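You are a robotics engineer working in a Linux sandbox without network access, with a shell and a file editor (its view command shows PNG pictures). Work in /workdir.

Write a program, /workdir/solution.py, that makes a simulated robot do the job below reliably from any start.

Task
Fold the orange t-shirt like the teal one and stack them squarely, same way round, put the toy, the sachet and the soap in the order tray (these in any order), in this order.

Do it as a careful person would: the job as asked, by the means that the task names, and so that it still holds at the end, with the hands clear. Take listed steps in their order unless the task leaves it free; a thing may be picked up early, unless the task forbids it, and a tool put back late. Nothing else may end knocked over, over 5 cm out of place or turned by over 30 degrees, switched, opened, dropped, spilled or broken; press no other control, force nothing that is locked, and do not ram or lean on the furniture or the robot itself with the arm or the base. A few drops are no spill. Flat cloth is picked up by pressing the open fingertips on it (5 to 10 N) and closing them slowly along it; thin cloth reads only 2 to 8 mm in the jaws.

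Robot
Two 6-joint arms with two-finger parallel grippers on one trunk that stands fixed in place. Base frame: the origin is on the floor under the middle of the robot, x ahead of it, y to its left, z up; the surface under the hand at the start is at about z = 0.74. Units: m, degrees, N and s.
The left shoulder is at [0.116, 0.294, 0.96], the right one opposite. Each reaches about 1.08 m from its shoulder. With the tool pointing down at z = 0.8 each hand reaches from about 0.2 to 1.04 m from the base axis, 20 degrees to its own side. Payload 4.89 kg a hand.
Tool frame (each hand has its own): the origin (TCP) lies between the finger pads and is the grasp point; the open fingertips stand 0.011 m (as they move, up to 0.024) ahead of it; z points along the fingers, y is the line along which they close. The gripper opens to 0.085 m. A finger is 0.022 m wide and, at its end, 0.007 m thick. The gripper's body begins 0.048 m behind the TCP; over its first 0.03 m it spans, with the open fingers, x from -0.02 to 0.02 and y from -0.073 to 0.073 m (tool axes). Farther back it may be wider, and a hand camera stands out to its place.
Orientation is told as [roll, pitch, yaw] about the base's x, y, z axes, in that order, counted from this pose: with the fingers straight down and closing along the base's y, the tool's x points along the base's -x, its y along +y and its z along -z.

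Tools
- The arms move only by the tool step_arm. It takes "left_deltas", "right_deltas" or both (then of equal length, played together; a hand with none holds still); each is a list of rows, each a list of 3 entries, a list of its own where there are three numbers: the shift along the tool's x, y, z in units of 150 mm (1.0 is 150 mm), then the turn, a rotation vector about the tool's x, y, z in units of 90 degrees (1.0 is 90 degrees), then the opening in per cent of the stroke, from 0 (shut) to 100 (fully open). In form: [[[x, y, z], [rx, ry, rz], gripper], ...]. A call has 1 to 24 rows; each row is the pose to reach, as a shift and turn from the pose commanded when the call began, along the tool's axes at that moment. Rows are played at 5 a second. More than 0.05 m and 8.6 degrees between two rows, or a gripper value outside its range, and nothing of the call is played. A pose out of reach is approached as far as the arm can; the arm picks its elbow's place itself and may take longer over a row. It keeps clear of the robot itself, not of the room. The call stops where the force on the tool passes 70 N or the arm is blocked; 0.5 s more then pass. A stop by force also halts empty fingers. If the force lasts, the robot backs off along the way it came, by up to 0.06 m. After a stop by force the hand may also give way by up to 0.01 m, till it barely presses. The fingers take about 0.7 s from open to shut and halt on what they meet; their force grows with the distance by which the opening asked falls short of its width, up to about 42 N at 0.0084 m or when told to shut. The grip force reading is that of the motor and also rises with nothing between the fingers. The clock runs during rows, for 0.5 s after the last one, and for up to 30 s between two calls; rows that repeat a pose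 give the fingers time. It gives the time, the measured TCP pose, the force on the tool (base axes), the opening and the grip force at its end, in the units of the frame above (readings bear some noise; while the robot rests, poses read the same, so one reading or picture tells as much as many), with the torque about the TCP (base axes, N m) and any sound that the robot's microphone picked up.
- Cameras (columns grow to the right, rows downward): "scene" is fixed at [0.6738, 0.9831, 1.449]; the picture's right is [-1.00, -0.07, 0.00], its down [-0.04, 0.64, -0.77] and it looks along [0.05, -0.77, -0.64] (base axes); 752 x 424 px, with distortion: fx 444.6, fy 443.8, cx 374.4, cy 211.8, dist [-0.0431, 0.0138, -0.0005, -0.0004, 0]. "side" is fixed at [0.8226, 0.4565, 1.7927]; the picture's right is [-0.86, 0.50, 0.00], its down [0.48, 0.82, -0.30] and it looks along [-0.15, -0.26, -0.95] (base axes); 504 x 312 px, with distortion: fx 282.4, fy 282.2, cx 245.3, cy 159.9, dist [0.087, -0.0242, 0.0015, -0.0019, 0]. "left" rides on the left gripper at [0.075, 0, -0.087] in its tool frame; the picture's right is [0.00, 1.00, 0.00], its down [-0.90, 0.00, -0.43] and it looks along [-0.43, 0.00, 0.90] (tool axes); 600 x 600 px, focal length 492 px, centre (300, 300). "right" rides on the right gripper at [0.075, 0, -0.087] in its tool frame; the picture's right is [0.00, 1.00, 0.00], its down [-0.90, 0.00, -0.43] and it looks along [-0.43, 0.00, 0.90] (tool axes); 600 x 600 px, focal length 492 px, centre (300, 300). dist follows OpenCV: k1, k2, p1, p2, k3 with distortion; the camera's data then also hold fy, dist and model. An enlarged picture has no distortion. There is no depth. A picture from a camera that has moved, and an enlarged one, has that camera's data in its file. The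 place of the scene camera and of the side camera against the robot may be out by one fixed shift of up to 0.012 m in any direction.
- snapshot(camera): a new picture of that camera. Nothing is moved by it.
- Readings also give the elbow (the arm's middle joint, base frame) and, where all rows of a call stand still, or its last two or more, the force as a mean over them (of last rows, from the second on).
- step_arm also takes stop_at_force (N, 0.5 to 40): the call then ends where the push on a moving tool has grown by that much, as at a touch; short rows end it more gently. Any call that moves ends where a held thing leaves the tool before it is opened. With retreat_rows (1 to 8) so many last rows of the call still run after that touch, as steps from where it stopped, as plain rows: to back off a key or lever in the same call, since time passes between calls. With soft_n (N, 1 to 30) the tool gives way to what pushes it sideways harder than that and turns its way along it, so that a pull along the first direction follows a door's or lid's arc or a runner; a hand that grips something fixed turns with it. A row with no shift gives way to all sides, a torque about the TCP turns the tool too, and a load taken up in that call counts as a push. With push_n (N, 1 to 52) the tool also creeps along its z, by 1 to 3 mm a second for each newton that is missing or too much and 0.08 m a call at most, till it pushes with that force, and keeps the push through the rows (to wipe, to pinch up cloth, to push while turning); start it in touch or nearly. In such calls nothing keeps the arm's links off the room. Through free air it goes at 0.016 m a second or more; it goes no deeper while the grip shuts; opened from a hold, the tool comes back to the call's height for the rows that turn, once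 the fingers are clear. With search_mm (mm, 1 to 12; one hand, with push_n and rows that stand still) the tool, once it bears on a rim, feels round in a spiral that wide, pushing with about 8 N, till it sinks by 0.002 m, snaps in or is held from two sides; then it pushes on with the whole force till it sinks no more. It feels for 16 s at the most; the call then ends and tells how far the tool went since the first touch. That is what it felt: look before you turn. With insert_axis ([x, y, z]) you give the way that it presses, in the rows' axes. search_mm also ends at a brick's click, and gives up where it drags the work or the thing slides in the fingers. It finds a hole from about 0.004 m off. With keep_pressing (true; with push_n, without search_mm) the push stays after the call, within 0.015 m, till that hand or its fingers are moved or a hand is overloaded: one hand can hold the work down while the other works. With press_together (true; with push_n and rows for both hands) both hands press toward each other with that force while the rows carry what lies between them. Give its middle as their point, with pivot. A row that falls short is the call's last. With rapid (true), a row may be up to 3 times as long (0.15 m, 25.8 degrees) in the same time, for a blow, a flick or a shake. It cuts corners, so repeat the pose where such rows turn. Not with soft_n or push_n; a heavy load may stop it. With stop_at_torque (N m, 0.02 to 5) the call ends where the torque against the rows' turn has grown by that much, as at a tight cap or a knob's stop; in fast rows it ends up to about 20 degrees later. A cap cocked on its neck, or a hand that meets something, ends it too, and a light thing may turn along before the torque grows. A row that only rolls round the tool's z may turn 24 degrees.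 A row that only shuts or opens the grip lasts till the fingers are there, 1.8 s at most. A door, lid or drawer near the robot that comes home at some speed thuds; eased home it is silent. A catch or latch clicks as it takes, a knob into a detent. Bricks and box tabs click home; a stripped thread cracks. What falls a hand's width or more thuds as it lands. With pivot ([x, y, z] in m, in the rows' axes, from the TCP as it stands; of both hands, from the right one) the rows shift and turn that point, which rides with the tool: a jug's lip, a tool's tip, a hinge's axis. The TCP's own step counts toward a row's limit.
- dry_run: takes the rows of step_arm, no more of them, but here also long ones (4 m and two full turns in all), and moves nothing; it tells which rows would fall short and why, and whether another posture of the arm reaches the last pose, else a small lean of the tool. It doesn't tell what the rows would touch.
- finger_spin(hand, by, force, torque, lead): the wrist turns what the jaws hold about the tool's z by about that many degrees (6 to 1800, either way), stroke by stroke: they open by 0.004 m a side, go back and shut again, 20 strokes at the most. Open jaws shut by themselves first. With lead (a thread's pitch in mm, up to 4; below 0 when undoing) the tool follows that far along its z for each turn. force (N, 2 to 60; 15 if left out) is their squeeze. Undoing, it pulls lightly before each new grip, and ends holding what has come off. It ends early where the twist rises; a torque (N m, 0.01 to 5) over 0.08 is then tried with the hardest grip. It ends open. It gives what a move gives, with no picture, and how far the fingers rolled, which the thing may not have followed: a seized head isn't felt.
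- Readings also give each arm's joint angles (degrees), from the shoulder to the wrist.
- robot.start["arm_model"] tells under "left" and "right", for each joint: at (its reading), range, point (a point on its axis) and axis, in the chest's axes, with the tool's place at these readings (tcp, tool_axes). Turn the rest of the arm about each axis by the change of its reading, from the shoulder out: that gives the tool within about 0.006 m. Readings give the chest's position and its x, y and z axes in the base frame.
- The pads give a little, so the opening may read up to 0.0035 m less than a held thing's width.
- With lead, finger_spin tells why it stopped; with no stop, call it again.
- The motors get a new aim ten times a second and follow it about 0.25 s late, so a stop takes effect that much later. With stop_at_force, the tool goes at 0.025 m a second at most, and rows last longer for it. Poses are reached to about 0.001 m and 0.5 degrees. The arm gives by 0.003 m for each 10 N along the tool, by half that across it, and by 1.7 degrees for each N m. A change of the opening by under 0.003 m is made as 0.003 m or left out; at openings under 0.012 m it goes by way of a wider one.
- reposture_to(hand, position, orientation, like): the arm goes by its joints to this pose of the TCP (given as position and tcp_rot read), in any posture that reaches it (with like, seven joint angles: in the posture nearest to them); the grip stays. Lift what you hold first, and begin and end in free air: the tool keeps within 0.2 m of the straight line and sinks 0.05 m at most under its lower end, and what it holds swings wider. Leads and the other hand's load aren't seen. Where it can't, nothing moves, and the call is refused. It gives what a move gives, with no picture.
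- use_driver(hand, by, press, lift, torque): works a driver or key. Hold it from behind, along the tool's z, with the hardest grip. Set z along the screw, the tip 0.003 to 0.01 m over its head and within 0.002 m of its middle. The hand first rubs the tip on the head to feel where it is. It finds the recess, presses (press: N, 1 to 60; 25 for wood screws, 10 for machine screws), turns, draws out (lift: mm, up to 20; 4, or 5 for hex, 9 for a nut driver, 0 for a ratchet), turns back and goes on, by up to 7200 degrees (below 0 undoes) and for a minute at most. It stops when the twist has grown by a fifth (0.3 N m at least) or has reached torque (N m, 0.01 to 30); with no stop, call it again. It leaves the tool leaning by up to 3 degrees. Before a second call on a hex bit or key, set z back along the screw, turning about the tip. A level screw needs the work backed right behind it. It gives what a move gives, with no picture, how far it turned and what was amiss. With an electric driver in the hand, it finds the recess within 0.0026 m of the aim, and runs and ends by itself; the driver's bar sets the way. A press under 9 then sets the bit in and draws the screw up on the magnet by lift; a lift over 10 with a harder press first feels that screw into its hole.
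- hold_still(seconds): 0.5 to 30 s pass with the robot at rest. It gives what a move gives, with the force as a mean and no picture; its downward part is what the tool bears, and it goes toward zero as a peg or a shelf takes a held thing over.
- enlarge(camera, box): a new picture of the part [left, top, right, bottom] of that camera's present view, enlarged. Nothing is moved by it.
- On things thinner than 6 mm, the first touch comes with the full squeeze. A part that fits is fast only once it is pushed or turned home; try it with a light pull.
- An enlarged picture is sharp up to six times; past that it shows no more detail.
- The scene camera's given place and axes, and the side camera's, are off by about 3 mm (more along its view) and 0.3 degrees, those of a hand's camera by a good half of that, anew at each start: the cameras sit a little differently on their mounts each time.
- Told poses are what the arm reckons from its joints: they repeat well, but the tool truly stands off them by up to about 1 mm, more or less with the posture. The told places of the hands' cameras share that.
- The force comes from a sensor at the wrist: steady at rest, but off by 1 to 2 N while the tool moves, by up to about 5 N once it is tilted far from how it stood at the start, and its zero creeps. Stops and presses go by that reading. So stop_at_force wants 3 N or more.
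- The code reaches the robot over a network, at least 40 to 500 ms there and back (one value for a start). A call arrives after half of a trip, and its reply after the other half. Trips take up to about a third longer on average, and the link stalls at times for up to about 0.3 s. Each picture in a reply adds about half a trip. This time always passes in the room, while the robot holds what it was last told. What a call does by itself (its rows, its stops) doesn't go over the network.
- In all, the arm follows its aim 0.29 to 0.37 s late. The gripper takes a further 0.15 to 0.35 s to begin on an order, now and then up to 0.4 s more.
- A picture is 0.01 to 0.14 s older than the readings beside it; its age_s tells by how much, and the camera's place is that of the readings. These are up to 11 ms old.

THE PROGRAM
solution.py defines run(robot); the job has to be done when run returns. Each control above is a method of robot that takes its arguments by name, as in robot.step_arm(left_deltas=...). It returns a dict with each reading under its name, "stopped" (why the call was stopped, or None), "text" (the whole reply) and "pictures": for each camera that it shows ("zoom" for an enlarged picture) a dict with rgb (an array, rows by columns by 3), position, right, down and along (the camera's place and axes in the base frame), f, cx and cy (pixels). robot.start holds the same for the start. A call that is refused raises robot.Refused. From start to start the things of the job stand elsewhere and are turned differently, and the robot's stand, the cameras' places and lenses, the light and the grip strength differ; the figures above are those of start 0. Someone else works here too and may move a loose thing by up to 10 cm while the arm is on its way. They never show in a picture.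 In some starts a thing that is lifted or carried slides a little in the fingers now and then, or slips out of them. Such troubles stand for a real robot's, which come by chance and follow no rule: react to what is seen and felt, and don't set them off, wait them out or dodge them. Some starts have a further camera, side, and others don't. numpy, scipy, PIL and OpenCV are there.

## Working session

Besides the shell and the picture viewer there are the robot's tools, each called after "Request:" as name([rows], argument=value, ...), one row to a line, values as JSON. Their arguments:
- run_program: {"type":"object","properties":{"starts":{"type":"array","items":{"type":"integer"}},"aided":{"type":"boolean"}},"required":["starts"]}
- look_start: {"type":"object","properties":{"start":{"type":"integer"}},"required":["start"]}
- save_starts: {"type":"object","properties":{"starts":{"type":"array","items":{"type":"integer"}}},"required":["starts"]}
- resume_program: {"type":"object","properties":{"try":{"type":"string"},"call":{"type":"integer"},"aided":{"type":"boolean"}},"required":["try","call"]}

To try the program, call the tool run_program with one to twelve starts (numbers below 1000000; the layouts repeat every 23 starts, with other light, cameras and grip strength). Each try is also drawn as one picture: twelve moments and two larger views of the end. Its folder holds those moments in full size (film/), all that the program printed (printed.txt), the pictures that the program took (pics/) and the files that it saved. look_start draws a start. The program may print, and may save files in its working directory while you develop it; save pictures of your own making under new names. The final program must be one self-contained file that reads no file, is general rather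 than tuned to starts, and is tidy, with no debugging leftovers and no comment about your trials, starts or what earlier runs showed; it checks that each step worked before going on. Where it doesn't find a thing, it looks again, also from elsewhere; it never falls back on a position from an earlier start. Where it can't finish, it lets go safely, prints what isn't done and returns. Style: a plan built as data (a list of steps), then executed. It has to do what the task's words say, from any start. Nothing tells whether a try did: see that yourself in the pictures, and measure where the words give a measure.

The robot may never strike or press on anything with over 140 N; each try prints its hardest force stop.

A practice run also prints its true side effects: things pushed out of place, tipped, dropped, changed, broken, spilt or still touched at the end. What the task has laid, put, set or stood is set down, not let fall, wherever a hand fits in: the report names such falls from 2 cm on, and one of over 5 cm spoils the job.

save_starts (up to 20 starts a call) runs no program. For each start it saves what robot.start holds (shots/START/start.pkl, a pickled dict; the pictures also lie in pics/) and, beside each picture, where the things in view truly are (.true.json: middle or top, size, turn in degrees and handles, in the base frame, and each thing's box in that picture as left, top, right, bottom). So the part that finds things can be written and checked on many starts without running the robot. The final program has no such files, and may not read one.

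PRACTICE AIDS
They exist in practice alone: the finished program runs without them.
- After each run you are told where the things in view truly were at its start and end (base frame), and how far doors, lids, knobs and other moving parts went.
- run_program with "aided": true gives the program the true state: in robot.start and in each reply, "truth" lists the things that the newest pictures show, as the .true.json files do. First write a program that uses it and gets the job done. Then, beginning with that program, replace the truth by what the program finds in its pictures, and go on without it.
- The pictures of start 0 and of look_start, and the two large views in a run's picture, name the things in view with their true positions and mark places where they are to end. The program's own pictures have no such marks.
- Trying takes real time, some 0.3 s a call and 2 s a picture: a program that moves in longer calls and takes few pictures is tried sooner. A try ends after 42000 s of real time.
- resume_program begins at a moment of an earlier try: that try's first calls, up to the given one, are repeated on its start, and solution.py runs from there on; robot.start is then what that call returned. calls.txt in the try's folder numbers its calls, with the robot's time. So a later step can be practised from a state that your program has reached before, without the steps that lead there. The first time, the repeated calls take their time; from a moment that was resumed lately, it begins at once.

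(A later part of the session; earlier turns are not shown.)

```bash
cd /workdir && cat src/a_core.py src/b_boxes.py
```

```text
"""Folds the orange t-shirt, stacks it on the teal one, and puts the soap, the sachet and the toy in the order tray."""

import itertools
import math
from collections import namedtuple
from functools import partial

import cv2
import numpy as np
from scipy import ndimage, optimize
from scipy.spatial.transform import Rotation

HANDS = ("left", "right")
SIDE = {"left": 1.0, "right": -1.0}
OTHER = {"left": "right", "right": "left"}
DOWN = np.diag([-1.0, 1.0, -1.0])
UP = np.array([0.0, 0.0, 1.0])
TABLE = 0.74
STROKE = 0.085
MAX_STRETCH = 0.808


class Trouble(Exception):
    """A step could not be done."""


# ---------------------------------------------------------------- geometry

def vec(*values):
    return np.array(values, float)


def at(xy, z):
    return vec(xy[0], xy[1], z)


def unit(v):
    return np.asarray(v, float) / max(np.linalg.norm(v), 1e-9)


def way(degrees):
    return vec(math.cos(math.radians(degrees)), math.sin(math.radians(degrees)))


def bearing(v):
    return math.degrees(math.atan2(v[1], v[0]))


def wrap(degrees, period=360.0):
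    return (degrees + period / 2) % period - period / 2


def across(v):
    return vec(-v[1], v[0])


def tipped(yaw, lean):
    """Tool axes (for many, too): fingers down, turned by yaw, then tipped along a level vector of degrees."""
    yaw, lean = np.asarray(yaw, float), np.asarray(lean, float)
    tip = Rotation.from_rotvec(lean[..., [1, 0, 0]] * vec(1, -1, 0), degrees=True)
    return (tip * Rotation.from_rotvec(yaw[..., None] * UP, degrees=True)).as_matrix() @ DOWN


def tool(yaw=0.0, pitch=0.0):
    return tipped(yaw, pitch * way(yaw))


def tips_ahead(opening):
    """How far the fingertips stand ahead of the TCP at an opening given in per cent."""
    swing = 0.0376 - STROKE * (1 - opening / 100) / 2
    return math.sqrt(0.0571 ** 2 - swing ** 2) - 0.0325


def tcp_over(tips, axes, opening):
    """TCP position that centres the fingertips on a point, with their lowest edge at its height."""
    sag = 0.009 * np.abs(axes[..., 2, 0]) + (STROKE * opening / 200 + 0.003) * np.abs(axes[..., 2, 1])
    return tips - tips_ahead(opening) * axes[..., 2] + np.asarray(sag)[..., None] * UP


def shoulder(hand):
    return vec(0.06, 0.42 * SIDE[hand], 0.96)


def outward(hand, position):
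    return bearing(position[:2] - shoulder(hand)[:2])


class Posture:
    """How an arm stands for each of a number of tool poses: whether it reaches, and balls that cover it."""

    UPPER_ARM, FOREARM = 0.425, 0.392
    RADII = np.array([0.014, 0.02, 0.026] * 2 + [0.03] * 2 + [0.045] * 4 + [0.047] * 3 + [0.046, 0.05, 0.055] + [0.06] * 4)

    def __init__(self, hand, position, axes, opening=100.0):
        position, axes, side = np.reshape(position, (-1, 3)), np.reshape(axes, (-1, 3, 3)), SIDE[hand]
        wrist = position - 0.242 * axes[..., 2] - shoulder(hand)
        angle = np.arctan2(wrist[:, 1], wrist[:, 0]) + side * np.arcsin(0.134 / np.maximum(np.hypot(*wrist.T[:2]), 0.135))
        ahead = np.stack([np.cos(angle), np.sin(angle), 0 * angle], 1)
        outer = side * np.cross(UP, ahead)
        link = side * np.cross(axes[..., 2], outer)
        bend = np.linalg.norm(link, axis=1)
        joint = wrist - 0.1 * link / np.maximum(bend, 1e-6)[:, None]
        run, rise = np.sum(joint * ahead, 1), joint[:, 2]
        self.stretch = np.hypot(run, rise)
        self.roll = np.degrees(np.arctan2(np.sum(link * axes[..., 1], 1), -np.sum(link * axes[..., 0], 1)))
        self.reached = (self.stretch > 0.2) & (self.stretch <= MAX_STRETCH) & (bend > 0.5) & (np.abs(self.roll) < 168)

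        cosine = (self.UPPER_ARM ** 2 + self.stretch ** 2 - self.FOREARM ** 2) / (2 * self.UPPER_ARM * self.stretch)
        slope = np.arctan2(rise, run) + np.arccos(np.clip(cosine, -1, 1))
        elbow = self.UPPER_ARM * (np.cos(slope)[:, None] * ahead + np.sin(slope)[:, None] * UP)
        arm = ([joint + shift * outer for shift in (-0.02, 0.06, 0.135)] +
               [(1 - part) * (joint + 0.134 * outer) + part * elbow - 0.007 * outer for part in (0.2, 0.45, 0.7, 1.0)] +
               [part * elbow - 0.138 * outer for part in (1.0, 0.7, 0.4)])
        half = STROKE * opening / 200
        gripper = np.array([(0, s * y, z) for s in (1, -1) for y, z in ((half + 0.004, 0.008), (half + 0.02, -0.028), (0.05, -0.063))] +
                           [(0.075, y, -0.1) for y in (0.02, -0.02)] + [(0, 0, -back) for back in (0.1, 0.15, 0.2, 0.25)])
        self.balls = np.concatenate([position[:, None] + gripper @ axes.transpose(0, 2, 1), shoulder(hand) + np.stack(arm, 1)], 1)
        room = self.balls[..., 2] - self.RADII - TABLE
        self.fits = self.reached & (np.hypot(*wrist.T[:2]) > 0.25) & (room[:, 6:8].min(1) > 0.014) & (room[:, 8:].min(1) > 0.04)


def gap_between(left, right):
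    """Free distance between the two arms, given the balls of their postures."""
    squares = np.sum(left ** 2, -1)[..., :, None] + np.sum(right ** 2, -1)[..., None, :] - 2 * left @ np.swapaxes(right, -1, -2)
    return np.min(np.sqrt(np.maximum(squares, 0)) - Posture.RADII[:, None] - Posture.RADII, axis=(-1, -2))


def reaches(hand, position, axes):
    return Posture(hand, position, axes).reached[0]


def within_reach(hand, position, axes):
    """The position, drawn toward the shoulder as far as the arm needs."""
    for _ in range(3):
        excess = Posture(hand, position, axes).stretch[0] - MAX_STRETCH - 0.003
        if excess > 0:
            position = position - excess * at(way(outward(hand, position)), 0.0)
    return position


def wrist_turn(hand, start, goal):
    """Rotation vector from one pose to another, the way round that the wrist allows."""
    turn = Rotation.from_matrix(start[1].T @ goal[1]).as_rotvec()
    roll = np.diff(Posture(hand, [start[0], goal[0]], [start[1], goal[1]]).roll)[0]
    if abs(turn[2]) > 0.5 and abs(roll - math.degrees(turn[2])) > 180:
        return turn - 2 * math.pi * unit(turn)
    return turn


# ---------------------------------------------------------------- arms

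class Arms:
    """Moves the two hands through base-frame waypoints (position, axes, opening)."""

    def __init__(self, robot):
        self.robot = robot
        self.position, self.axes, self.width, self.force = {}, {}, {}, {}
        self.read(robot.start)
        self.opening = {h: 0.0 if self.width[h] < 0.02 else min(100.0, 100 * self.width[h] / STROKE) for h in HANDS}

    def read(self, reply):
        self.reply = reply
        for h in HANDS:
            self.position[h] = np.array(reply[h + "_position"], float)
            self.axes[h] = Rotation.from_euler("xyz", reply[h + "_tcp_rot"], degrees=True).as_matrix() @ DOWN
            self.width[h] = reply[h + "_width"]
            self.force[h] = np.array(reply[h + "_contact_force"], float)

    def pose(self, hand):
        return self.position[hand], self.axes[hand], self.opening[hand]

    def row(self, hand, pose):
        own = self.axes[hand].T
        shift = own @ (pose[0] - self.position[hand]) / 0.15
        turn = Rotation.from_matrix(own @ pose[1]).as_rotvec(degrees=True) / 90
        return [shift.tolist(), turn.tolist(), float(np.clip(pose[2], 0, 100))]

    def rows_through(self, routes, step, swing):
        """Poses row by row. The hands pass their waypoints together; a fourth entry asks for so many rows."""
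        now = {h: self.pose(h) for h in routes}
        poses = {h: [] for h in routes}
        for k in range(max(map(len, routes.values()))):
            count, goal, turn = 1, {}, {}
            for h, route in routes.items():
                point = (tuple(route[k]) if k < len(route) else ()) + (None,) * 4
                goal[h] = tuple(old if new is None else new for old, new in zip(now[h], point))
                turn[h] = wrist_turn(h, now[h], goal[h])
                count = max(count, point[3] or 1, math.ceil(np.linalg.norm(goal[h][0] - now[h][0]) / step),
                            math.ceil(math.degrees(np.linalg.norm(turn[h])) / swing))
            for h in routes:
                for part in np.arange(1, count + 1) / count:
                    axes = now[h][1] @ Rotation.from_rotvec(part * turn[h]).as_matrix()
                    position = within_reach(h, now[h][0] + part * (goal[h][0] - now[h][0]), axes)
                    poses[h].append((position, axes, now[h][2] + part * (goal[h][2] - now[h][2])))
            now = goal
        return poses

    def move(self, routes, step=0.046, swing=7.8, **options):
        """Plays the routes; returns why the robot stopped early, or None."""
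        poses = self.rows_through(routes, step, swing)
        if step > 0.046 or swing > 7.8:
            options["rapid"] = True
        total = len(next(iter(poses.values())))
        size = math.ceil(total / math.ceil(total / 24))
        for first in range(0, total, size):
            part = {h: rows[first:first + size] for h, rows in poses.items()}
            deltas = {h + "_deltas": [self.row(h, pose) for pose in rows] for h, rows in part.items()}
            self.read(self.robot.step_arm(**deltas, **options))
            if self.reply["stopped"]:
                return self.reply["stopped"]
            for h, rows in part.items():
                self.opening[h] = rows[-1][2]
            if any(np.linalg.norm(self.position[h] - rows[-1][0]) > 0.035 for h, rows in part.items()):
                return "the arm fell short"
        return None

    def hurry(self, routes):
        """Moves empty hands quickly through free air: together, or one after the other where they would meet."""
        parts = [routes]
        if len(routes) == 2:
            poses = self.rows_through(routes, 0.05, 11.0)
            left, right = (Posture(h, *zip(*(pose[:2] for pose in [self.pose(h)] + poses[h]))).balls for h in HANDS)
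            gaps = gap_between(left[:, None], right[None])
            least = [np.diagonal(gaps).min(), min(gaps[:, 0].min(), gaps[-1].min()), min(gaps[0].min(), gaps[:, -1].min())]
            orders = [parts] + [[{h: routes[h]} for h in hands] for hands in (HANDS, HANDS[::-1])]
            parts = orders[int(np.argmax(np.minimum(least, 0.02)))]
        for part in parts:
            why = self.move(part, step=0.10, swing=22.0)
            if why:
                return why
        return None

    def picture(self, camera):
        return self.robot.snapshot(camera=camera)["pictures"][camera]


# ---------------------------------------------------------------- pictures

def project(picture, points):
    """Pixel columns, rows and depths of base-frame points."""
    offset = np.asarray(points, np.float32) - picture["position"].astype(np.float32)
    depth = offset @ picture["along"].astype(np.float32)
    x, y = (offset @ picture[k].astype(np.float32) / np.maximum(depth, 1e-3) for k in ("right", "down"))
    if "dist" in picture:
        k1, k2, p1, p2, k3 = picture["dist"]
        r2 = np.minimum(x * x + y * y, 2.0)
        gain = 1 + r2 * (k1 + r2 * (k2 + r2 * k3))
        x, y = (x * gain + 2 * p1 * x * y + p2 * (r2 + 2 * x * x), y * gain + p1 * (r2 + 2 * y * y) + 2 * p2 * x * y)
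    return picture["cx"] + picture["f"] * x, picture["cy"] + picture.get("fy", picture["f"]) * y, depth


class Grid:
    """A level raster over the table: rows run along x, columns along y."""

    def __init__(self, low, high, cell):
        self.low, self.cell = vec(*low), cell
        self.shape = tuple(int((b - a) / cell) for a, b in zip(low, high))
        self.xy = (self.low + cell * np.stack(np.indices(self.shape), -1)).astype(np.float32)

    def index(self, points):
        return (np.asarray(points) - self.low) / self.cell

    def place(self, indices):
        return self.low + self.cell * np.asarray(indices, float)

    def view(self, picture, z, image=None):
        """The picture (or an image of its size) as it falls on the plane at height z, and where it covers."""
        image = picture["rgb"] if image is None else image
        u, v, depth = project(picture, np.dstack([self.xy, np.full(self.shape, z, np.float32)]))
        seen = (depth > 0.02) & (u > 1) & (v > 1) & (u < image.shape[1] - 1) & (v < image.shape[0] - 1)
        u, v = (np.where(seen, c - 0.5, -9).astype(np.float32) for c in (u, v))
        return cv2.remap(image, u, v, cv2.INTER_LINEAR), seen


# Hue range in degrees, least saturation and least brightness (0 to 1).
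COLOURS = {
    "orange": (13, 35, 0.42, 0.08),
    "teal": (160, 200, 0.33, 0.12),
    "toy": (-16, 10, 0.50, 0.12),
    "soap": (115, 160, 0.35, 0.12),
    "sachet": (245, 295, 0.25, 0.12),
    "tray": (39, 64, 0.50, 0.12),
}


def coloured(rgb, name):
    low, high, saturation, brightness = COLOURS[name]
    hsv = cv2.cvtColor(cv2.GaussianBlur(rgb.astype(np.float32) / 255, (0, 0), 0.8), cv2.COLOR_RGB2HSV)
    return ((hsv[..., 0] - low) % 360 <= high - low) & (hsv[..., 1] > saturation) & (hsv[..., 2] > brightness)


def disc(radius):
    size = 2 * max(1, int(round(radius))) + 1
    return cv2.getStructuringElement(cv2.MORPH_ELLIPSE, (size, size))


def morph(mask, operation, radius):
    return cv2.morphologyEx(mask.astype(np.uint8), operation, disc(radius)) > 0


def largest(mask):
    labels, count = ndimage.label(mask)
    if count == 0:
        return mask
    return labels == 1 + np.argmax(np.bincount(labels.ravel())[1:])


def outline(grid, mask):
    contours, _ = cv2.findContours(mask.astype(np.uint8), cv2.RETR_EXTERNAL, cv2.CHAIN_APPROX_NONE)
    return grid.place(max(contours, key=len)[:, 0, ::-1])


# ---------------------------------------------------------------- solid things in pictures

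PILE_TOP = TABLE + 0.04
PILE_HALF = vec(0.122, 0.1075)

# Length and width of a thing, and the heights over the table between which its colour shows.
SHAPES = {
    "teal": (0.235, 0.210, 0.027, 0.035),
    "tray": (0.150, 0.150, 0.003, 0.035),
    "toy": (0.068, 0.031, 0.008, 0.014),
    "sachet": (0.060, 0.042, 0.004, 0.014),
    "soap": (0.062, 0.038, 0.002, 0.021),
}


class Box:
    """The rectangle round a footprint."""

    def __init__(self, points):
        centre, size, angle = cv2.minAreaRect(np.asarray(points, np.float32))
        self.centre, self.length, self.width = vec(*centre), max(size), min(size)
        self.yaw = wrap(angle if size[0] >= size[1] else angle + 90, 180)

    def corners(self):
        along, aside = way(self.yaw) * self.length / 2, across(way(self.yaw)) * self.width / 2
        return self.centre + np.array([along + aside, along - aside, -along - aside, -along + aside])

    def misfit(self, name):
        length, width = SHAPES[name][:2]
        return max(abs(self.length / length - 1), abs(self.width / width - 1))


def cast(picture, pixels, z):
    """Where the rays through these pixels of a hand camera meet the plane at height z."""
    x, y = (pixels[:, 0] - picture["cx"]) / picture["f"], (pixels[:, 1] - picture["cy"]) / picture["f"]
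    rays = picture["along"] + x[:, None] * picture["right"] + y[:, None] * picture["down"]
    reach = (z - picture["position"][2]) / np.minimum(rays[:, 2], -0.05)
    return (picture["position"] + reach[:, None] * rays)[:, :2].astype(np.float32)


def find_box(picture, name, tolerance, base=TABLE):
    """The patch of a thing's colour whose footprint comes closest to its size, or None."""
    gap = 0.007 * picture["f"] / (picture["position"][2] - base)
    mask = morph(morph(coloured(picture["rgb"], name), cv2.MORPH_OPEN, 1), cv2.MORPH_CLOSE, gap)
    boxes = []
    for contour in cv2.findContours(mask.astype(np.uint8), cv2.RETR_EXTERNAL, cv2.CHAIN_APPROX_SIMPLE)[0]:
        if cv2.contourArea(contour) > 60:
            pixels = cv2.convexHull(contour)[:, 0] + 0.5
            low, high = (cv2.convexHull(1000 * cast(picture, pixels, base + z)) for z in SHAPES[name][2:])
            area, footprint = cv2.intersectConvexConvex(low, high)
            if area > 0:
                boxes.append(Box(footprint[:, 0] / 1000))
    best = min(boxes, key=lambda box: box.misfit(name), default=None)
    return best if best and best.misfit(name) < tolerance else None


def collar_marks(picture, box, heading):
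    """How strongly the seams of a collar show at that end of the teal shirt."""
    grid = Grid(box.centre - 0.15, box.centre + 0.15, 0.001)
    rgb, _ = grid.view(picture, PILE_TOP)
    shade = np.log(rgb.max(2).astype(np.float32) + 8)
    lines = cv2.GaussianBlur(shade, (0, 0), 5) - cv2.GaussianBlur(shade, (0, 0), 1.5)
    run, aside = (grid.xy - box.centre) @ way(heading), (grid.xy - box.centre) @ across(way(heading))
    patch = morph(coloured(rgb, "teal"), cv2.MORPH_ERODE, 12) & (run > 0.04) & (run < 0.088) & (np.abs(aside) < 0.055)
    return np.sqrt(np.mean(lines[patch] ** 2)) if patch.any() else 0.0
```

```bash
cd /workdir && cat src/b_cloth.py src/c_hands.py src/d_eyes.py
```

```text
# ---------------------------------------------------------------- cloth in pictures

class Tip:
    """A pointed corner of the cloth's outline."""

    def __init__(self, point, out, angle, quality, index):
        self.point, self.out, self.angle, self.quality, self.index = point, out, angle, quality, index


class Cloth:
    """The shirt as one picture shows it, drawn on a level raster."""

    STEP = 0.002

    def __init__(self, picture, grid, z):
        self.grid = grid
        self.rgb, self.seen = grid.view(picture, z)
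        share, _ = grid.view(picture, z, coloured(picture["rgb"], "orange").astype(np.float32))
        self.plain = largest(morph(share > 0.5, cv2.MORPH_OPEN, 0.002 / grid.cell))
        self.mask = ndimage.binary_fill_holes(morph(self.plain, cv2.MORPH_CLOSE, 0.002 / grid.cell))
        self.area = self.mask.sum() * grid.cell ** 2
        self.rim = self.even_rim() if self.area > 2e-4 else None

    def even_rim(self):
        """The outline, counter-clockwise and evenly spaced."""
        rim = ndimage.gaussian_filter1d(outline(self.grid, self.mask), 1.5, axis=0, mode="wrap")
        if cv2.contourArea(rim.astype(np.float32), oriented=True) < 0:
            rim = rim[::-1]
        rim = np.vstack([rim, rim[:1]])
        run = np.concatenate([[0], np.cumsum(np.linalg.norm(np.diff(rim, axis=0), axis=1))])
        return np.stack([np.interp(np.arange(0, run[-1], self.STEP), run, c) for c in rim.T], 1)

    def creases(self):
        """How steeply the shading changes, per centimetre, inside the cloth."""
        inside = morph(self.plain, cv2.MORPH_ERODE, 0.003 / self.grid.cell).astype(np.float32)
        sigma = 0.003 / self.grid.cell
        shade = np.log(self.rgb[..., 0].astype(np.float32) + 8)
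        shade = cv2.GaussianBlur(shade * inside, (0, 0), sigma) / (cv2.GaussianBlur(inside, (0, 0), sigma) + 1e-6)
        return np.hypot(*np.gradient(shade)) * 0.01 / self.grid.cell, inside > 0

    def tips(self, arm=10):
        """Corners of the outline; crisp corners of smooth cloth get the best quality."""
        rim, count = self.rim, len(self.rim)
        ahead, behind = np.roll(rim, -arm, 0) - rim, np.roll(rim, arm, 0) - rim
        angle = np.degrees(np.arctan2(ahead[:, 0] * behind[:, 1] - ahead[:, 1] * behind[:, 0],
                                      np.sum(ahead * behind, 1))) % 360
        steep, inside = self.creases()
        found = []
        for i in np.flatnonzero((angle == ndimage.minimum_filter1d(angle, 2 * arm + 1, mode="wrap")) & (angle < 135)):
            sides = [rim[(i + s * np.arange(2, arm + 1)) % count] for s in (1, -1)]
            ways = [unit(side[-1] - side[0]) for side in sides]
            opening = math.degrees(math.acos(np.clip(ways[0] @ ways[1], -1, 1)))
            out = -unit(unit(ahead[i]) + unit(behind[i]))
            close = rim[(i + np.arange(-3, 4)) % count]
            point = close[np.argmax(close @ out)]
            near = inside & (np.linalg.norm(self.grid.xy - (point - 0.01 * out), axis=2) < 0.022)
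            rough = np.sqrt(np.mean(steep[near] ** 2)) if near.any() else 1.0
            quality = np.clip((135 - opening) / 40, 0, 1) * np.clip(1.25 - 4 * rough, 0.15, 1)
            found.append(Tip(point, out, opening, quality, i))
        return found

    def print_area(self):
        """Area of the picture on the shirt's front that shows."""
        holes = morph(self.mask & ~self.plain, cv2.MORPH_OPEN, 0.002 / self.grid.cell)
        return holes.sum() * self.grid.cell ** 2

    def overhang(self, a, b):
        """How far the cloth reaches past the line through two points, on its lesser side."""
        beyond = (self.rim - a) @ across(unit(b - a))
        return max(0.0, min(beyond.max(), -beyond.min()))

    def follow(self, tip, sense, length):
        """The outline from a tip on, in one sense, for a length."""
        return self.rim[(tip.index + sense * np.arange(int(length / self.STEP) + 1)) % len(self.rim)]

    def between(self, a, b):
        """Sense and length of the shorter way along the outline from one tip to another."""
        steps = (b.index - a.index + len(self.rim) // 2) % len(self.rim) - len(self.rim) // 2
        return (1 if steps > 0 else -1), abs(steps) * self.STEP

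    def profile(self, tip, sense, length):
        """Run along, and depth inside, the chord of a stretch of the outline."""
        path = self.follow(tip, sense, length) - tip.point
        along = unit(path[-1])
        return path @ along, path @ across(along) * sense

    def is_flank(self, cuff, hem):
        """Whether the outline runs from a cuff's upper corner along cuff and side seam to the hem's corner."""
        span = np.linalg.norm(hem.point - cuff.point)
        sense, length = self.between(cuff, hem)
        if not 0.30 < span < 0.41 or length > 1.4 * span or self.overhang(cuff.point, hem.point) > 0.03:
            return False
        run, depth = self.profile(cuff, sense, length)
        sleeve, armpit, body = (run > 0.03) & (run < 0.075), (run > 0.06) & (run < 0.17), run > span - 0.08
        notch = depth[armpit].max()
        return (max(depth[sleeve].min() + 0.02, depth[body].max() + 0.012, depth.max() - 0.004, 0.035) < notch < 0.12
                and depth[run > 0.17].min() > -0.012)

    def is_shoulders(self, cuff, collar):
        """Whether the outline runs from a cuff's upper corner over shoulder and neck to the far collar point."""
        span = np.linalg.norm(collar.point - cuff.point)
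        sense, length = self.between(cuff, collar)
        if not 0.26 < span < 0.37 or not 0.30 < length < 0.43:
            return False
        run, depth = self.profile(cuff, sense, 0.18)
        if run[-1] < 0.165 or depth.max() > 0.007:
            return False
        _, bulge = self.profile(cuff, sense, length)
        _, armpit = self.profile(cuff, -sense, 0.24)
        _, neck = self.profile(collar, -sense, 0.115)
        return bulge.min() < -0.02 and armpit[10:85].max() > 0.018 and neck.max() > 0.0075

    def collar(self, toward):
        """The two collar points at the end that faces a direction, or None."""
        hull = np.sort(cv2.convexHull(self.rim.astype(np.float32), returnPoints=False)[:, 0])
        for i, j in zip(hull, np.roll(hull, -1)):
            chord = self.rim[j] - self.rim[i]
            notch = (self.rim[np.arange(i, i + (j - i) % len(self.rim)) % len(self.rim)] - self.rim[i]) @ across(unit(chord))
            if 0.07 < np.linalg.norm(chord) < 0.145 and -across(unit(chord)) @ toward > 0.9 and 0.006 < notch.max() < 0.04:
                return self.rim[[i, j]]
        return None

    def side(self, origin, along, out, start, end):
        """The straight line that best follows one side: a point of it, its direction, and how far the side strays."""
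        run, reach = (self.rim - origin) @ along, (self.rim - origin) @ out
        marks = np.arange(start, end, 0.005)
        found = np.array([(t, reach[np.abs(run - t) < 0.004].max()) for t in marks if np.any(np.abs(run - t) < 0.004)])
        if len(found) < max(3, len(marks) // 2):
            raise Trouble("a side of the shirt is not where it should be")
        line = optimize.least_squares(lambda p: p[0] + p[1] * found[:, 0] - found[:, 1],
                                      [np.median(found[:, 1]), 0.0], loss="soft_l1", f_scale=0.002)
        return origin + line.x[0] * out, unit(along + line.x[1] * out), np.abs(line.fun).max()

    def farthest(self, direction):
        return self.rim[np.argmax(self.rim @ direction)]

    def middle(self):
        return (self.rim.min(0) + self.rim.max(0)) / 2


# ---------------------------------------------------------------- two hands on the cloth

HOVER = 0.085
CLEARANCE = 0.025
SOFT_GRIP = 11.0
SNAG = 15.0
UPRIGHT = vec(0.0, 0.0)
LEANS = np.array([UPRIGHT] + [size * way(d) for size in (5, 10, 15, 20, 26, 32, 40, 48, 56, 64, 72) for d in range(0, 360, 20)])


class Options:
    """Ways for one hand to have its fingertips at a place, cheapest first, without those that the arm cannot take."""

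    def __init__(self, hand, tips, opening, yaws, leans, costs, rise=0.0):
        axes = tipped(yaws, leans)
        positions = tcp_over(tips, axes, opening)
        low, raised = (Posture(hand, positions + height * UP, axes, opening) for height in (0.0, rise))
        order = [i for i in np.argsort(costs) if low.fits[i] and raised.reached[i]][:120]
        self.yaws, self.leans, self.costs = yaws[order], leans[order], costs[order]
        self.balls = np.stack([low.balls[order], raised.balls[order]], 1)


def choose(options):
    """For each hand the yaw and lean that cost least and keep the arms clear of each other; None if there are none."""
    if not all(len(own.costs) for own in options.values()):
        return None
    picks = {h: 0 for h in options}
    if len(options) == 2:
        left, right, least = options["left"], options["right"], math.inf
        for i, own in enumerate(left.costs):
            count = np.searchsorted(right.costs, least - own)
            if count == 0:
                break
            clear = np.flatnonzero(gap_between(left.balls[i], right.balls[:count]).min(1) > CLEARANCE)
            if len(clear):
                least, picks = own + right.costs[clear[0]], {"left": i, "right": clear[0]}
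        if least == math.inf:
            return None
    return {h: (options[h].yaws[i], options[h].leans[i]) for h, i in picks.items()}


class CornerPinch:
    """Takes the cloth a little way in from a corner, with the jaws closing across the corner."""

    JAWS_ACROSS, SKEWS = 0, (0, 15, -15, 30, -30, 45, -45, 60, -60)

    def __init__(self, point, out, inset, opening, tilt=0.0):
        self.point, self.out, self.inset, self.opening, self.height = point, out, inset, opening, 0.0015
        self.yaw, self.lean, self.wish = None, None, -tilt * out

    def spot(self):
        return self.point - self.inset * self.out

    def grip(self):
        """The point of the cloth that comes to be between the fingertips."""
        return self.spot()

    def pose(self, rise=0.0):
        axes = tipped(self.yaw, self.lean)
        return tcp_over(at(self.spot(), TABLE + self.height + rise), axes, self.opening), axes, self.opening

    def closing(self):
        return [(None, None, 0.0)]

    def deepen(self):
        self.inset += 0.004
        self.height -= 0.0007

    def options(self, hand, turn):
        """The ways to take the cloth here if the hand is then to turn by so many degrees."""
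        tips = at(self.spot(), TABLE + self.height)
        skew, flip, pitch = np.array(list(itertools.product(self.SKEWS, (0, 180), range(-45, 46, 5))), float).T
        ahead = outward(hand, tips) + 9 * SIDE[hand]
        twist = wrap(bearing(self.out) + self.JAWS_ACROSS + flip + skew - ahead)
        facing = np.array([way(yaw) for yaw in ahead + twist])
        leans = self.wish + (pitch - facing @ self.wish)[:, None] * facing
        costs = ((2 * skew / max(self.SKEWS)) ** 2 + np.sum((leans - self.wish) ** 2, 1) / 20 ** 2
                 + (np.maximum(np.abs(twist), np.abs(twist + turn)) / 155) ** 6)
        return Options(hand, tips, self.opening, ahead + twist, leans, costs, HOVER)

    def rim_near(self, cloth, lane):
        """How far beyond the expected point the rim runs in a lane through it."""
        offsets = np.zeros((0, 2)) if cloth.rim is None else cloth.rim - self.point
        beyond = offsets @ self.out
        close = (np.abs(beyond) < 0.028) & (np.abs(offsets @ across(self.out)) < lane)
        if not close.any():
            raise Trouble("the shirt is not where it was seen")
        return beyond[close].max()

    def adjust(self, cloth):
        """Moves the pinch to where a close picture shows its place."""
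        self.rim_near(cloth, 0.02)
        tips = [t.point for t in cloth.tips() if np.linalg.norm(t.point - self.point) < 0.018 and t.out @ self.out > 0.6]
        self.point = min(tips or [self.point], key=lambda point: np.linalg.norm(point - self.point))


class EdgePinch(CornerPinch):
    """Takes a bite of an edge: the inner finger pins the cloth, the outer one gathers it along the table."""

    JAWS_ACROSS, SKEWS = 90, (0, 10, -10, 20, -20)

    def __init__(self, cloth, through, out, bite, thickness, tilt=0.0):
        offsets = cloth.rim - through
        lane = np.abs(offsets @ across(out)) < 0.01
        if not lane.any():
            raise Trouble("an edge of the shirt is not where it should be")
        gape = bite + 0.007
        opening = 100 * gape / math.cos(math.radians(tilt)) / STROKE
        super().__init__(through + (offsets[lane] @ out).max() * out, out, bite - gape / 2, opening, tilt)
        self.bite, self.thickness, self.height = bite, thickness, 0.0

    def grip(self):
        return self.point - (self.bite - 0.003) * self.out

    def closing(self):
        axes, route = tipped(self.yaw, self.lean), [(None, None, None)]
        for part in (0.2, 0.4, 0.6, 0.8, 1.0):
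            tips = at(self.spot() + part * (self.grip() - self.spot()), TABLE + self.height + part ** 3 * self.thickness / 2)
            route.append((tcp_over(tips, axes, (1 - part) * self.opening), axes, (1 - part) * self.opening))
        return route + [(None, None, 0.0)]

    def deepen(self):
        self.height -= 0.0007

    def adjust(self, cloth):
        self.point = self.point + self.rim_near(cloth, 0.01) * self.out


def plan_pinches(pinches, turns=None):
    """Gives both pinches a yaw and a lean that the arms reach without meeting; returns whether there are any."""
    chosen = choose({h: pinches[h].options(h, turns[h] if turns else 0.0) for h in HANDS})
    for h in chosen or ():
        pinches[h].yaw, pinches[h].lean = chosen[h]
    return chosen is not None


def heading_of(places):
    """Bearing from the right hand's place to the left hand's."""
    return 90 + wrap(bearing(places["left"] - places["right"]) - 90)


def spots_of(pinches):
    return {h: pinches[h].spot() for h in HANDS}


def bar(centre, height, heading, span):
    """Fingertip places at the two ends of a level line."""
    return {h: at(centre + SIDE[h] * span / 2 * way(heading), TABLE + height) for h in HANDS}


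def ways_to_hold(tips, yaws, wishes, before):
    """Yaws and leans for shut hands at these places: as wished and as before, as far as reach and clearance allow."""
    options = {}
    for h in tips:
        ahead = outward(h, tips[h]) + 9 * SIDE[h]
        yaw = ahead + np.clip(yaws[h] - ahead, -155, 155)
        leans = np.vstack([wishes[h], before[h], LEANS])
        costs = np.sum((leans - wishes[h]) ** 2 + 0.5 * (leans - before[h]) ** 2, 1)
        options[h] = Options(h, tips[h], 0.0, np.full(len(leans), yaw), leans, costs)
    return choose(options)


def holding(tips, yaws, wishes, before):
    chosen = ways_to_hold(tips, yaws, wishes, before)
    if chosen is None:
        raise Trouble("the arms cannot carry the shirt there")
    return chosen


def shut_at(tips, yaw, lean):
    axes = tipped(yaw, lean)
    return tcp_over(tips, axes, 0.0), axes, 0.0


def holders(arms, thickness=0.0006):
    """The hands that are shut on cloth."""
    return [h for h in HANDS if arms.opening[h] < 1 and arms.width[h] > thickness]


class Hold:
    """Both hands with the cloth in them."""

    def __init__(self, arms, pinches):
        self.arms, self.pinches = arms, pinches
        self.grips = {h: pinches[h].grip() for h in HANDS}
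        self.yaws, self.leans, self.wishes = ({h: getattr(pinches[h], key) for h in HANDS} for key in ("yaw", "lean", "wish"))

    def tips(self):
        return {h: self.arms.position[h] + tips_ahead(0.0) * self.arms.axes[h][:, 2] for h in HANDS}

    def carry(self, *stations, turns=None, lean=None, **options):
        """Moves the fingertips through the stations, turning and leaning evenly, and checks that both still hold."""
        routes, first = {h: [] for h in HANDS}, dict(self.wishes)
        for k, tips in enumerate(stations, 1):
            for h in HANDS:
                self.yaws[h] += turns[h] / len(stations) if turns else 0.0
                self.wishes[h] = first[h] if lean is None else first[h] + (lean - first[h]) * k / len(stations)
            for h, (yaw, own) in holding(tips, self.yaws, self.wishes, self.leans).items():
                self.leans[h] = own
                routes[h].append(shut_at(tips[h], yaw, own))
        why = self.arms.move(routes, **options)
        if why and "stop_at_force" not in options:
            raise Trouble("the hands were stopped (%s)" % why)
        if holders(self.arms) != list(HANDS):
            raise Trouble("the shirt slipped out of a hand")

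    def swing_to(self, tips, turns, **options):
        """Brings the fingertips to these places by shifting and turning the line between them."""
        start, end = (np.append(sum(ends.values()) / 2, (heading_of(ends), np.linalg.norm((ends["left"] - ends["right"])[:2])))
                      for ends in (self.tips(), tips))
        start[2] = max(start[2], TABLE + 0.08)
        slope = (tips["left"][2] - tips["right"][2]) / 2
        stations = []
        for part in np.linspace(0.0, 1.0, 6):
            x, y, z, heading, span = start + part * (end - start)
            stations.append({h: place + part * slope * SIDE[h] * UP for h, place in bar(vec(x, y), z - TABLE, heading, span).items()})
        self.carry(*stations, turns=turns, lean=UPRIGHT, **options)

    def let_go(self, sweep=UPRIGHT):
        """Opens the hands and draws them back, first along the cloth by a sweep."""
        arms = self.arms
        arms.move({h: [(None, None, max(42.0, self.pinches[h].opening))] for h in HANDS})
        swept = {h: arms.position[h] + at(sweep, 0.004) for h in HANDS}
        arms.move({h: [(swept[h], None, None, 2)] * int(sweep.any()) + [(swept[h] + 0.045 * UP - 0.04 * arms.axes[h][:, 2],)] for h in HANDS})


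def take(arms, pinches, tries):
    """Looks at both places once more from close by, then pinches the cloth there."""
    hover = {h: pinches[h].pose(HOVER) for h in HANDS}
    if arms.hurry({h: [(hover[h][0] - 0.05 * hover[h][1][:, 2], *hover[h][1:]), hover[h]] for h in HANDS}):
        raise Trouble("the hands did not get to the shirt")
    empty, snagged = HANDS, ()
    for attempt in range(tries):
        if attempt:
            arms.move({h: [(None, None, pinches[h].opening)] for h in empty})
            arms.move({h: [pinches[h].pose(HOVER)] for h in empty})
        for h in empty:
            pinch = pinches[h]
            pinch.adjust(Cloth(arms.picture(h), Grid(pinch.point - 0.06, pinch.point + 0.06, 0.0005), TABLE + 0.004))
            if h in snagged:
                pinch.height += 0.0015
            elif attempt:
                pinch.deepen()
            log("pinch", h, pinch.point, "yaw", pinch.yaw, "lean", pinch.lean)
        stopped = arms.move({h: [pinches[h].pose(rise) for rise in (0.04, 0.008, 0.0)] + pinches[h].closing() for h in empty})
        snagged = [h for h in empty if stopped or np.linalg.norm(arms.force[h][:2]) > SNAG]
        for _ in range(0 if snagged else 2):
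            soft = [h for h in holders(arms) if arms.reply[h + "_grasp_force"] < SOFT_GRIP]
            if soft:
                arms.move({h: [(None, None, 100 * (arms.width[h] + 0.011) / STROKE), (None, None, 0.0)] for h in soft})
        empty = [h for h in HANDS if h in snagged or h not in holders(arms, 0.0015)]
        if not empty:
            return Hold(arms, pinches)
    raise Trouble("the fingers did not catch the cloth")


def open_hands(arms, hands=HANDS):
    """Opens the hands just enough to let go of anything and draws them back."""
    arms.move({h: [(None, None, np.clip(100 * (arms.width[h] + 0.007) / STROKE, 38.0, 100.0))] for h in hands})
    arms.move({h: [(arms.position[h] - 0.05 * arms.axes[h][:, 2],)] for h in hands})


# ---------------------------------------------------------------- looking for things

CAMERA_PLACE = vec(0.075, 0.0, -0.087)
CAMERA_ALONG = unit(vec(-0.43, 0.0, 0.90))
CAMERA_SLANT = 25.5
LOOKOUTS = [(0.75, 0.33), (0.55, 0.40), (0.95, 0.30), (0.75, 0.60), (0.75, 0.05), (0.40, 0.15), (0.95, -0.10)]


def viewing(hand, target, distance, yaw=None):
    """A pose from which the hand's camera sees a point from as steeply above as the arm allows."""
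    for slant in np.arange(0.0, 61.0, 5.0):
        axes = tool(outward(hand, target) if yaw is None else yaw, slant - CAMERA_SLANT)
        position = target - axes @ (distance * CAMERA_ALONG + CAMERA_PLACE)
        if reaches(hand, position, axes):
            break
    return position, axes, 100.0


def clear_of_table(arms, hand, height=0.13):
    """A first waypoint straight up, for a hand that stands low."""
    position = arms.position[hand]
    return [(at(position, TABLE + height),)] if position[2] < TABLE + height - 0.02 else []


def look_at(arms, xy, distance):
    """A picture of a place on the table, taken by the left hand."""
    arms.hurry({"left": clear_of_table(arms, "left") + [viewing("left", at(xy, TABLE), distance)]})
    return arms.picture("left")


def search(arms, name, hint=None):
    """Finds a thing roughly: where it was last seen, or else from one lookout after another."""
    for xy in ([] if hint is None else [hint]) + LOOKOUTS:
        box = find_box(look_at(arms, xy, 0.55), name, 0.45)
        if box:
            return box
    raise Trouble("the %s is nowhere to be seen" % name)


def measure(arms, name, distance, hint=None):
    """Finds a thing and looks at it squarely from close by; returns its footprint and that picture."""
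    for _ in range(4):
        hint = search(arms, name).centre if hint is None else hint
        picture = look_at(arms, hint, distance)
        box = find_box(picture, name, 0.45)
        if box and box.misfit(name) < 0.2 and np.linalg.norm(box.centre - hint) < 0.1 * distance:
            return box, picture
        hint = (box or search(arms, name, hint)).centre
    raise Trouble("the %s cannot be made out clearly" % name)
```

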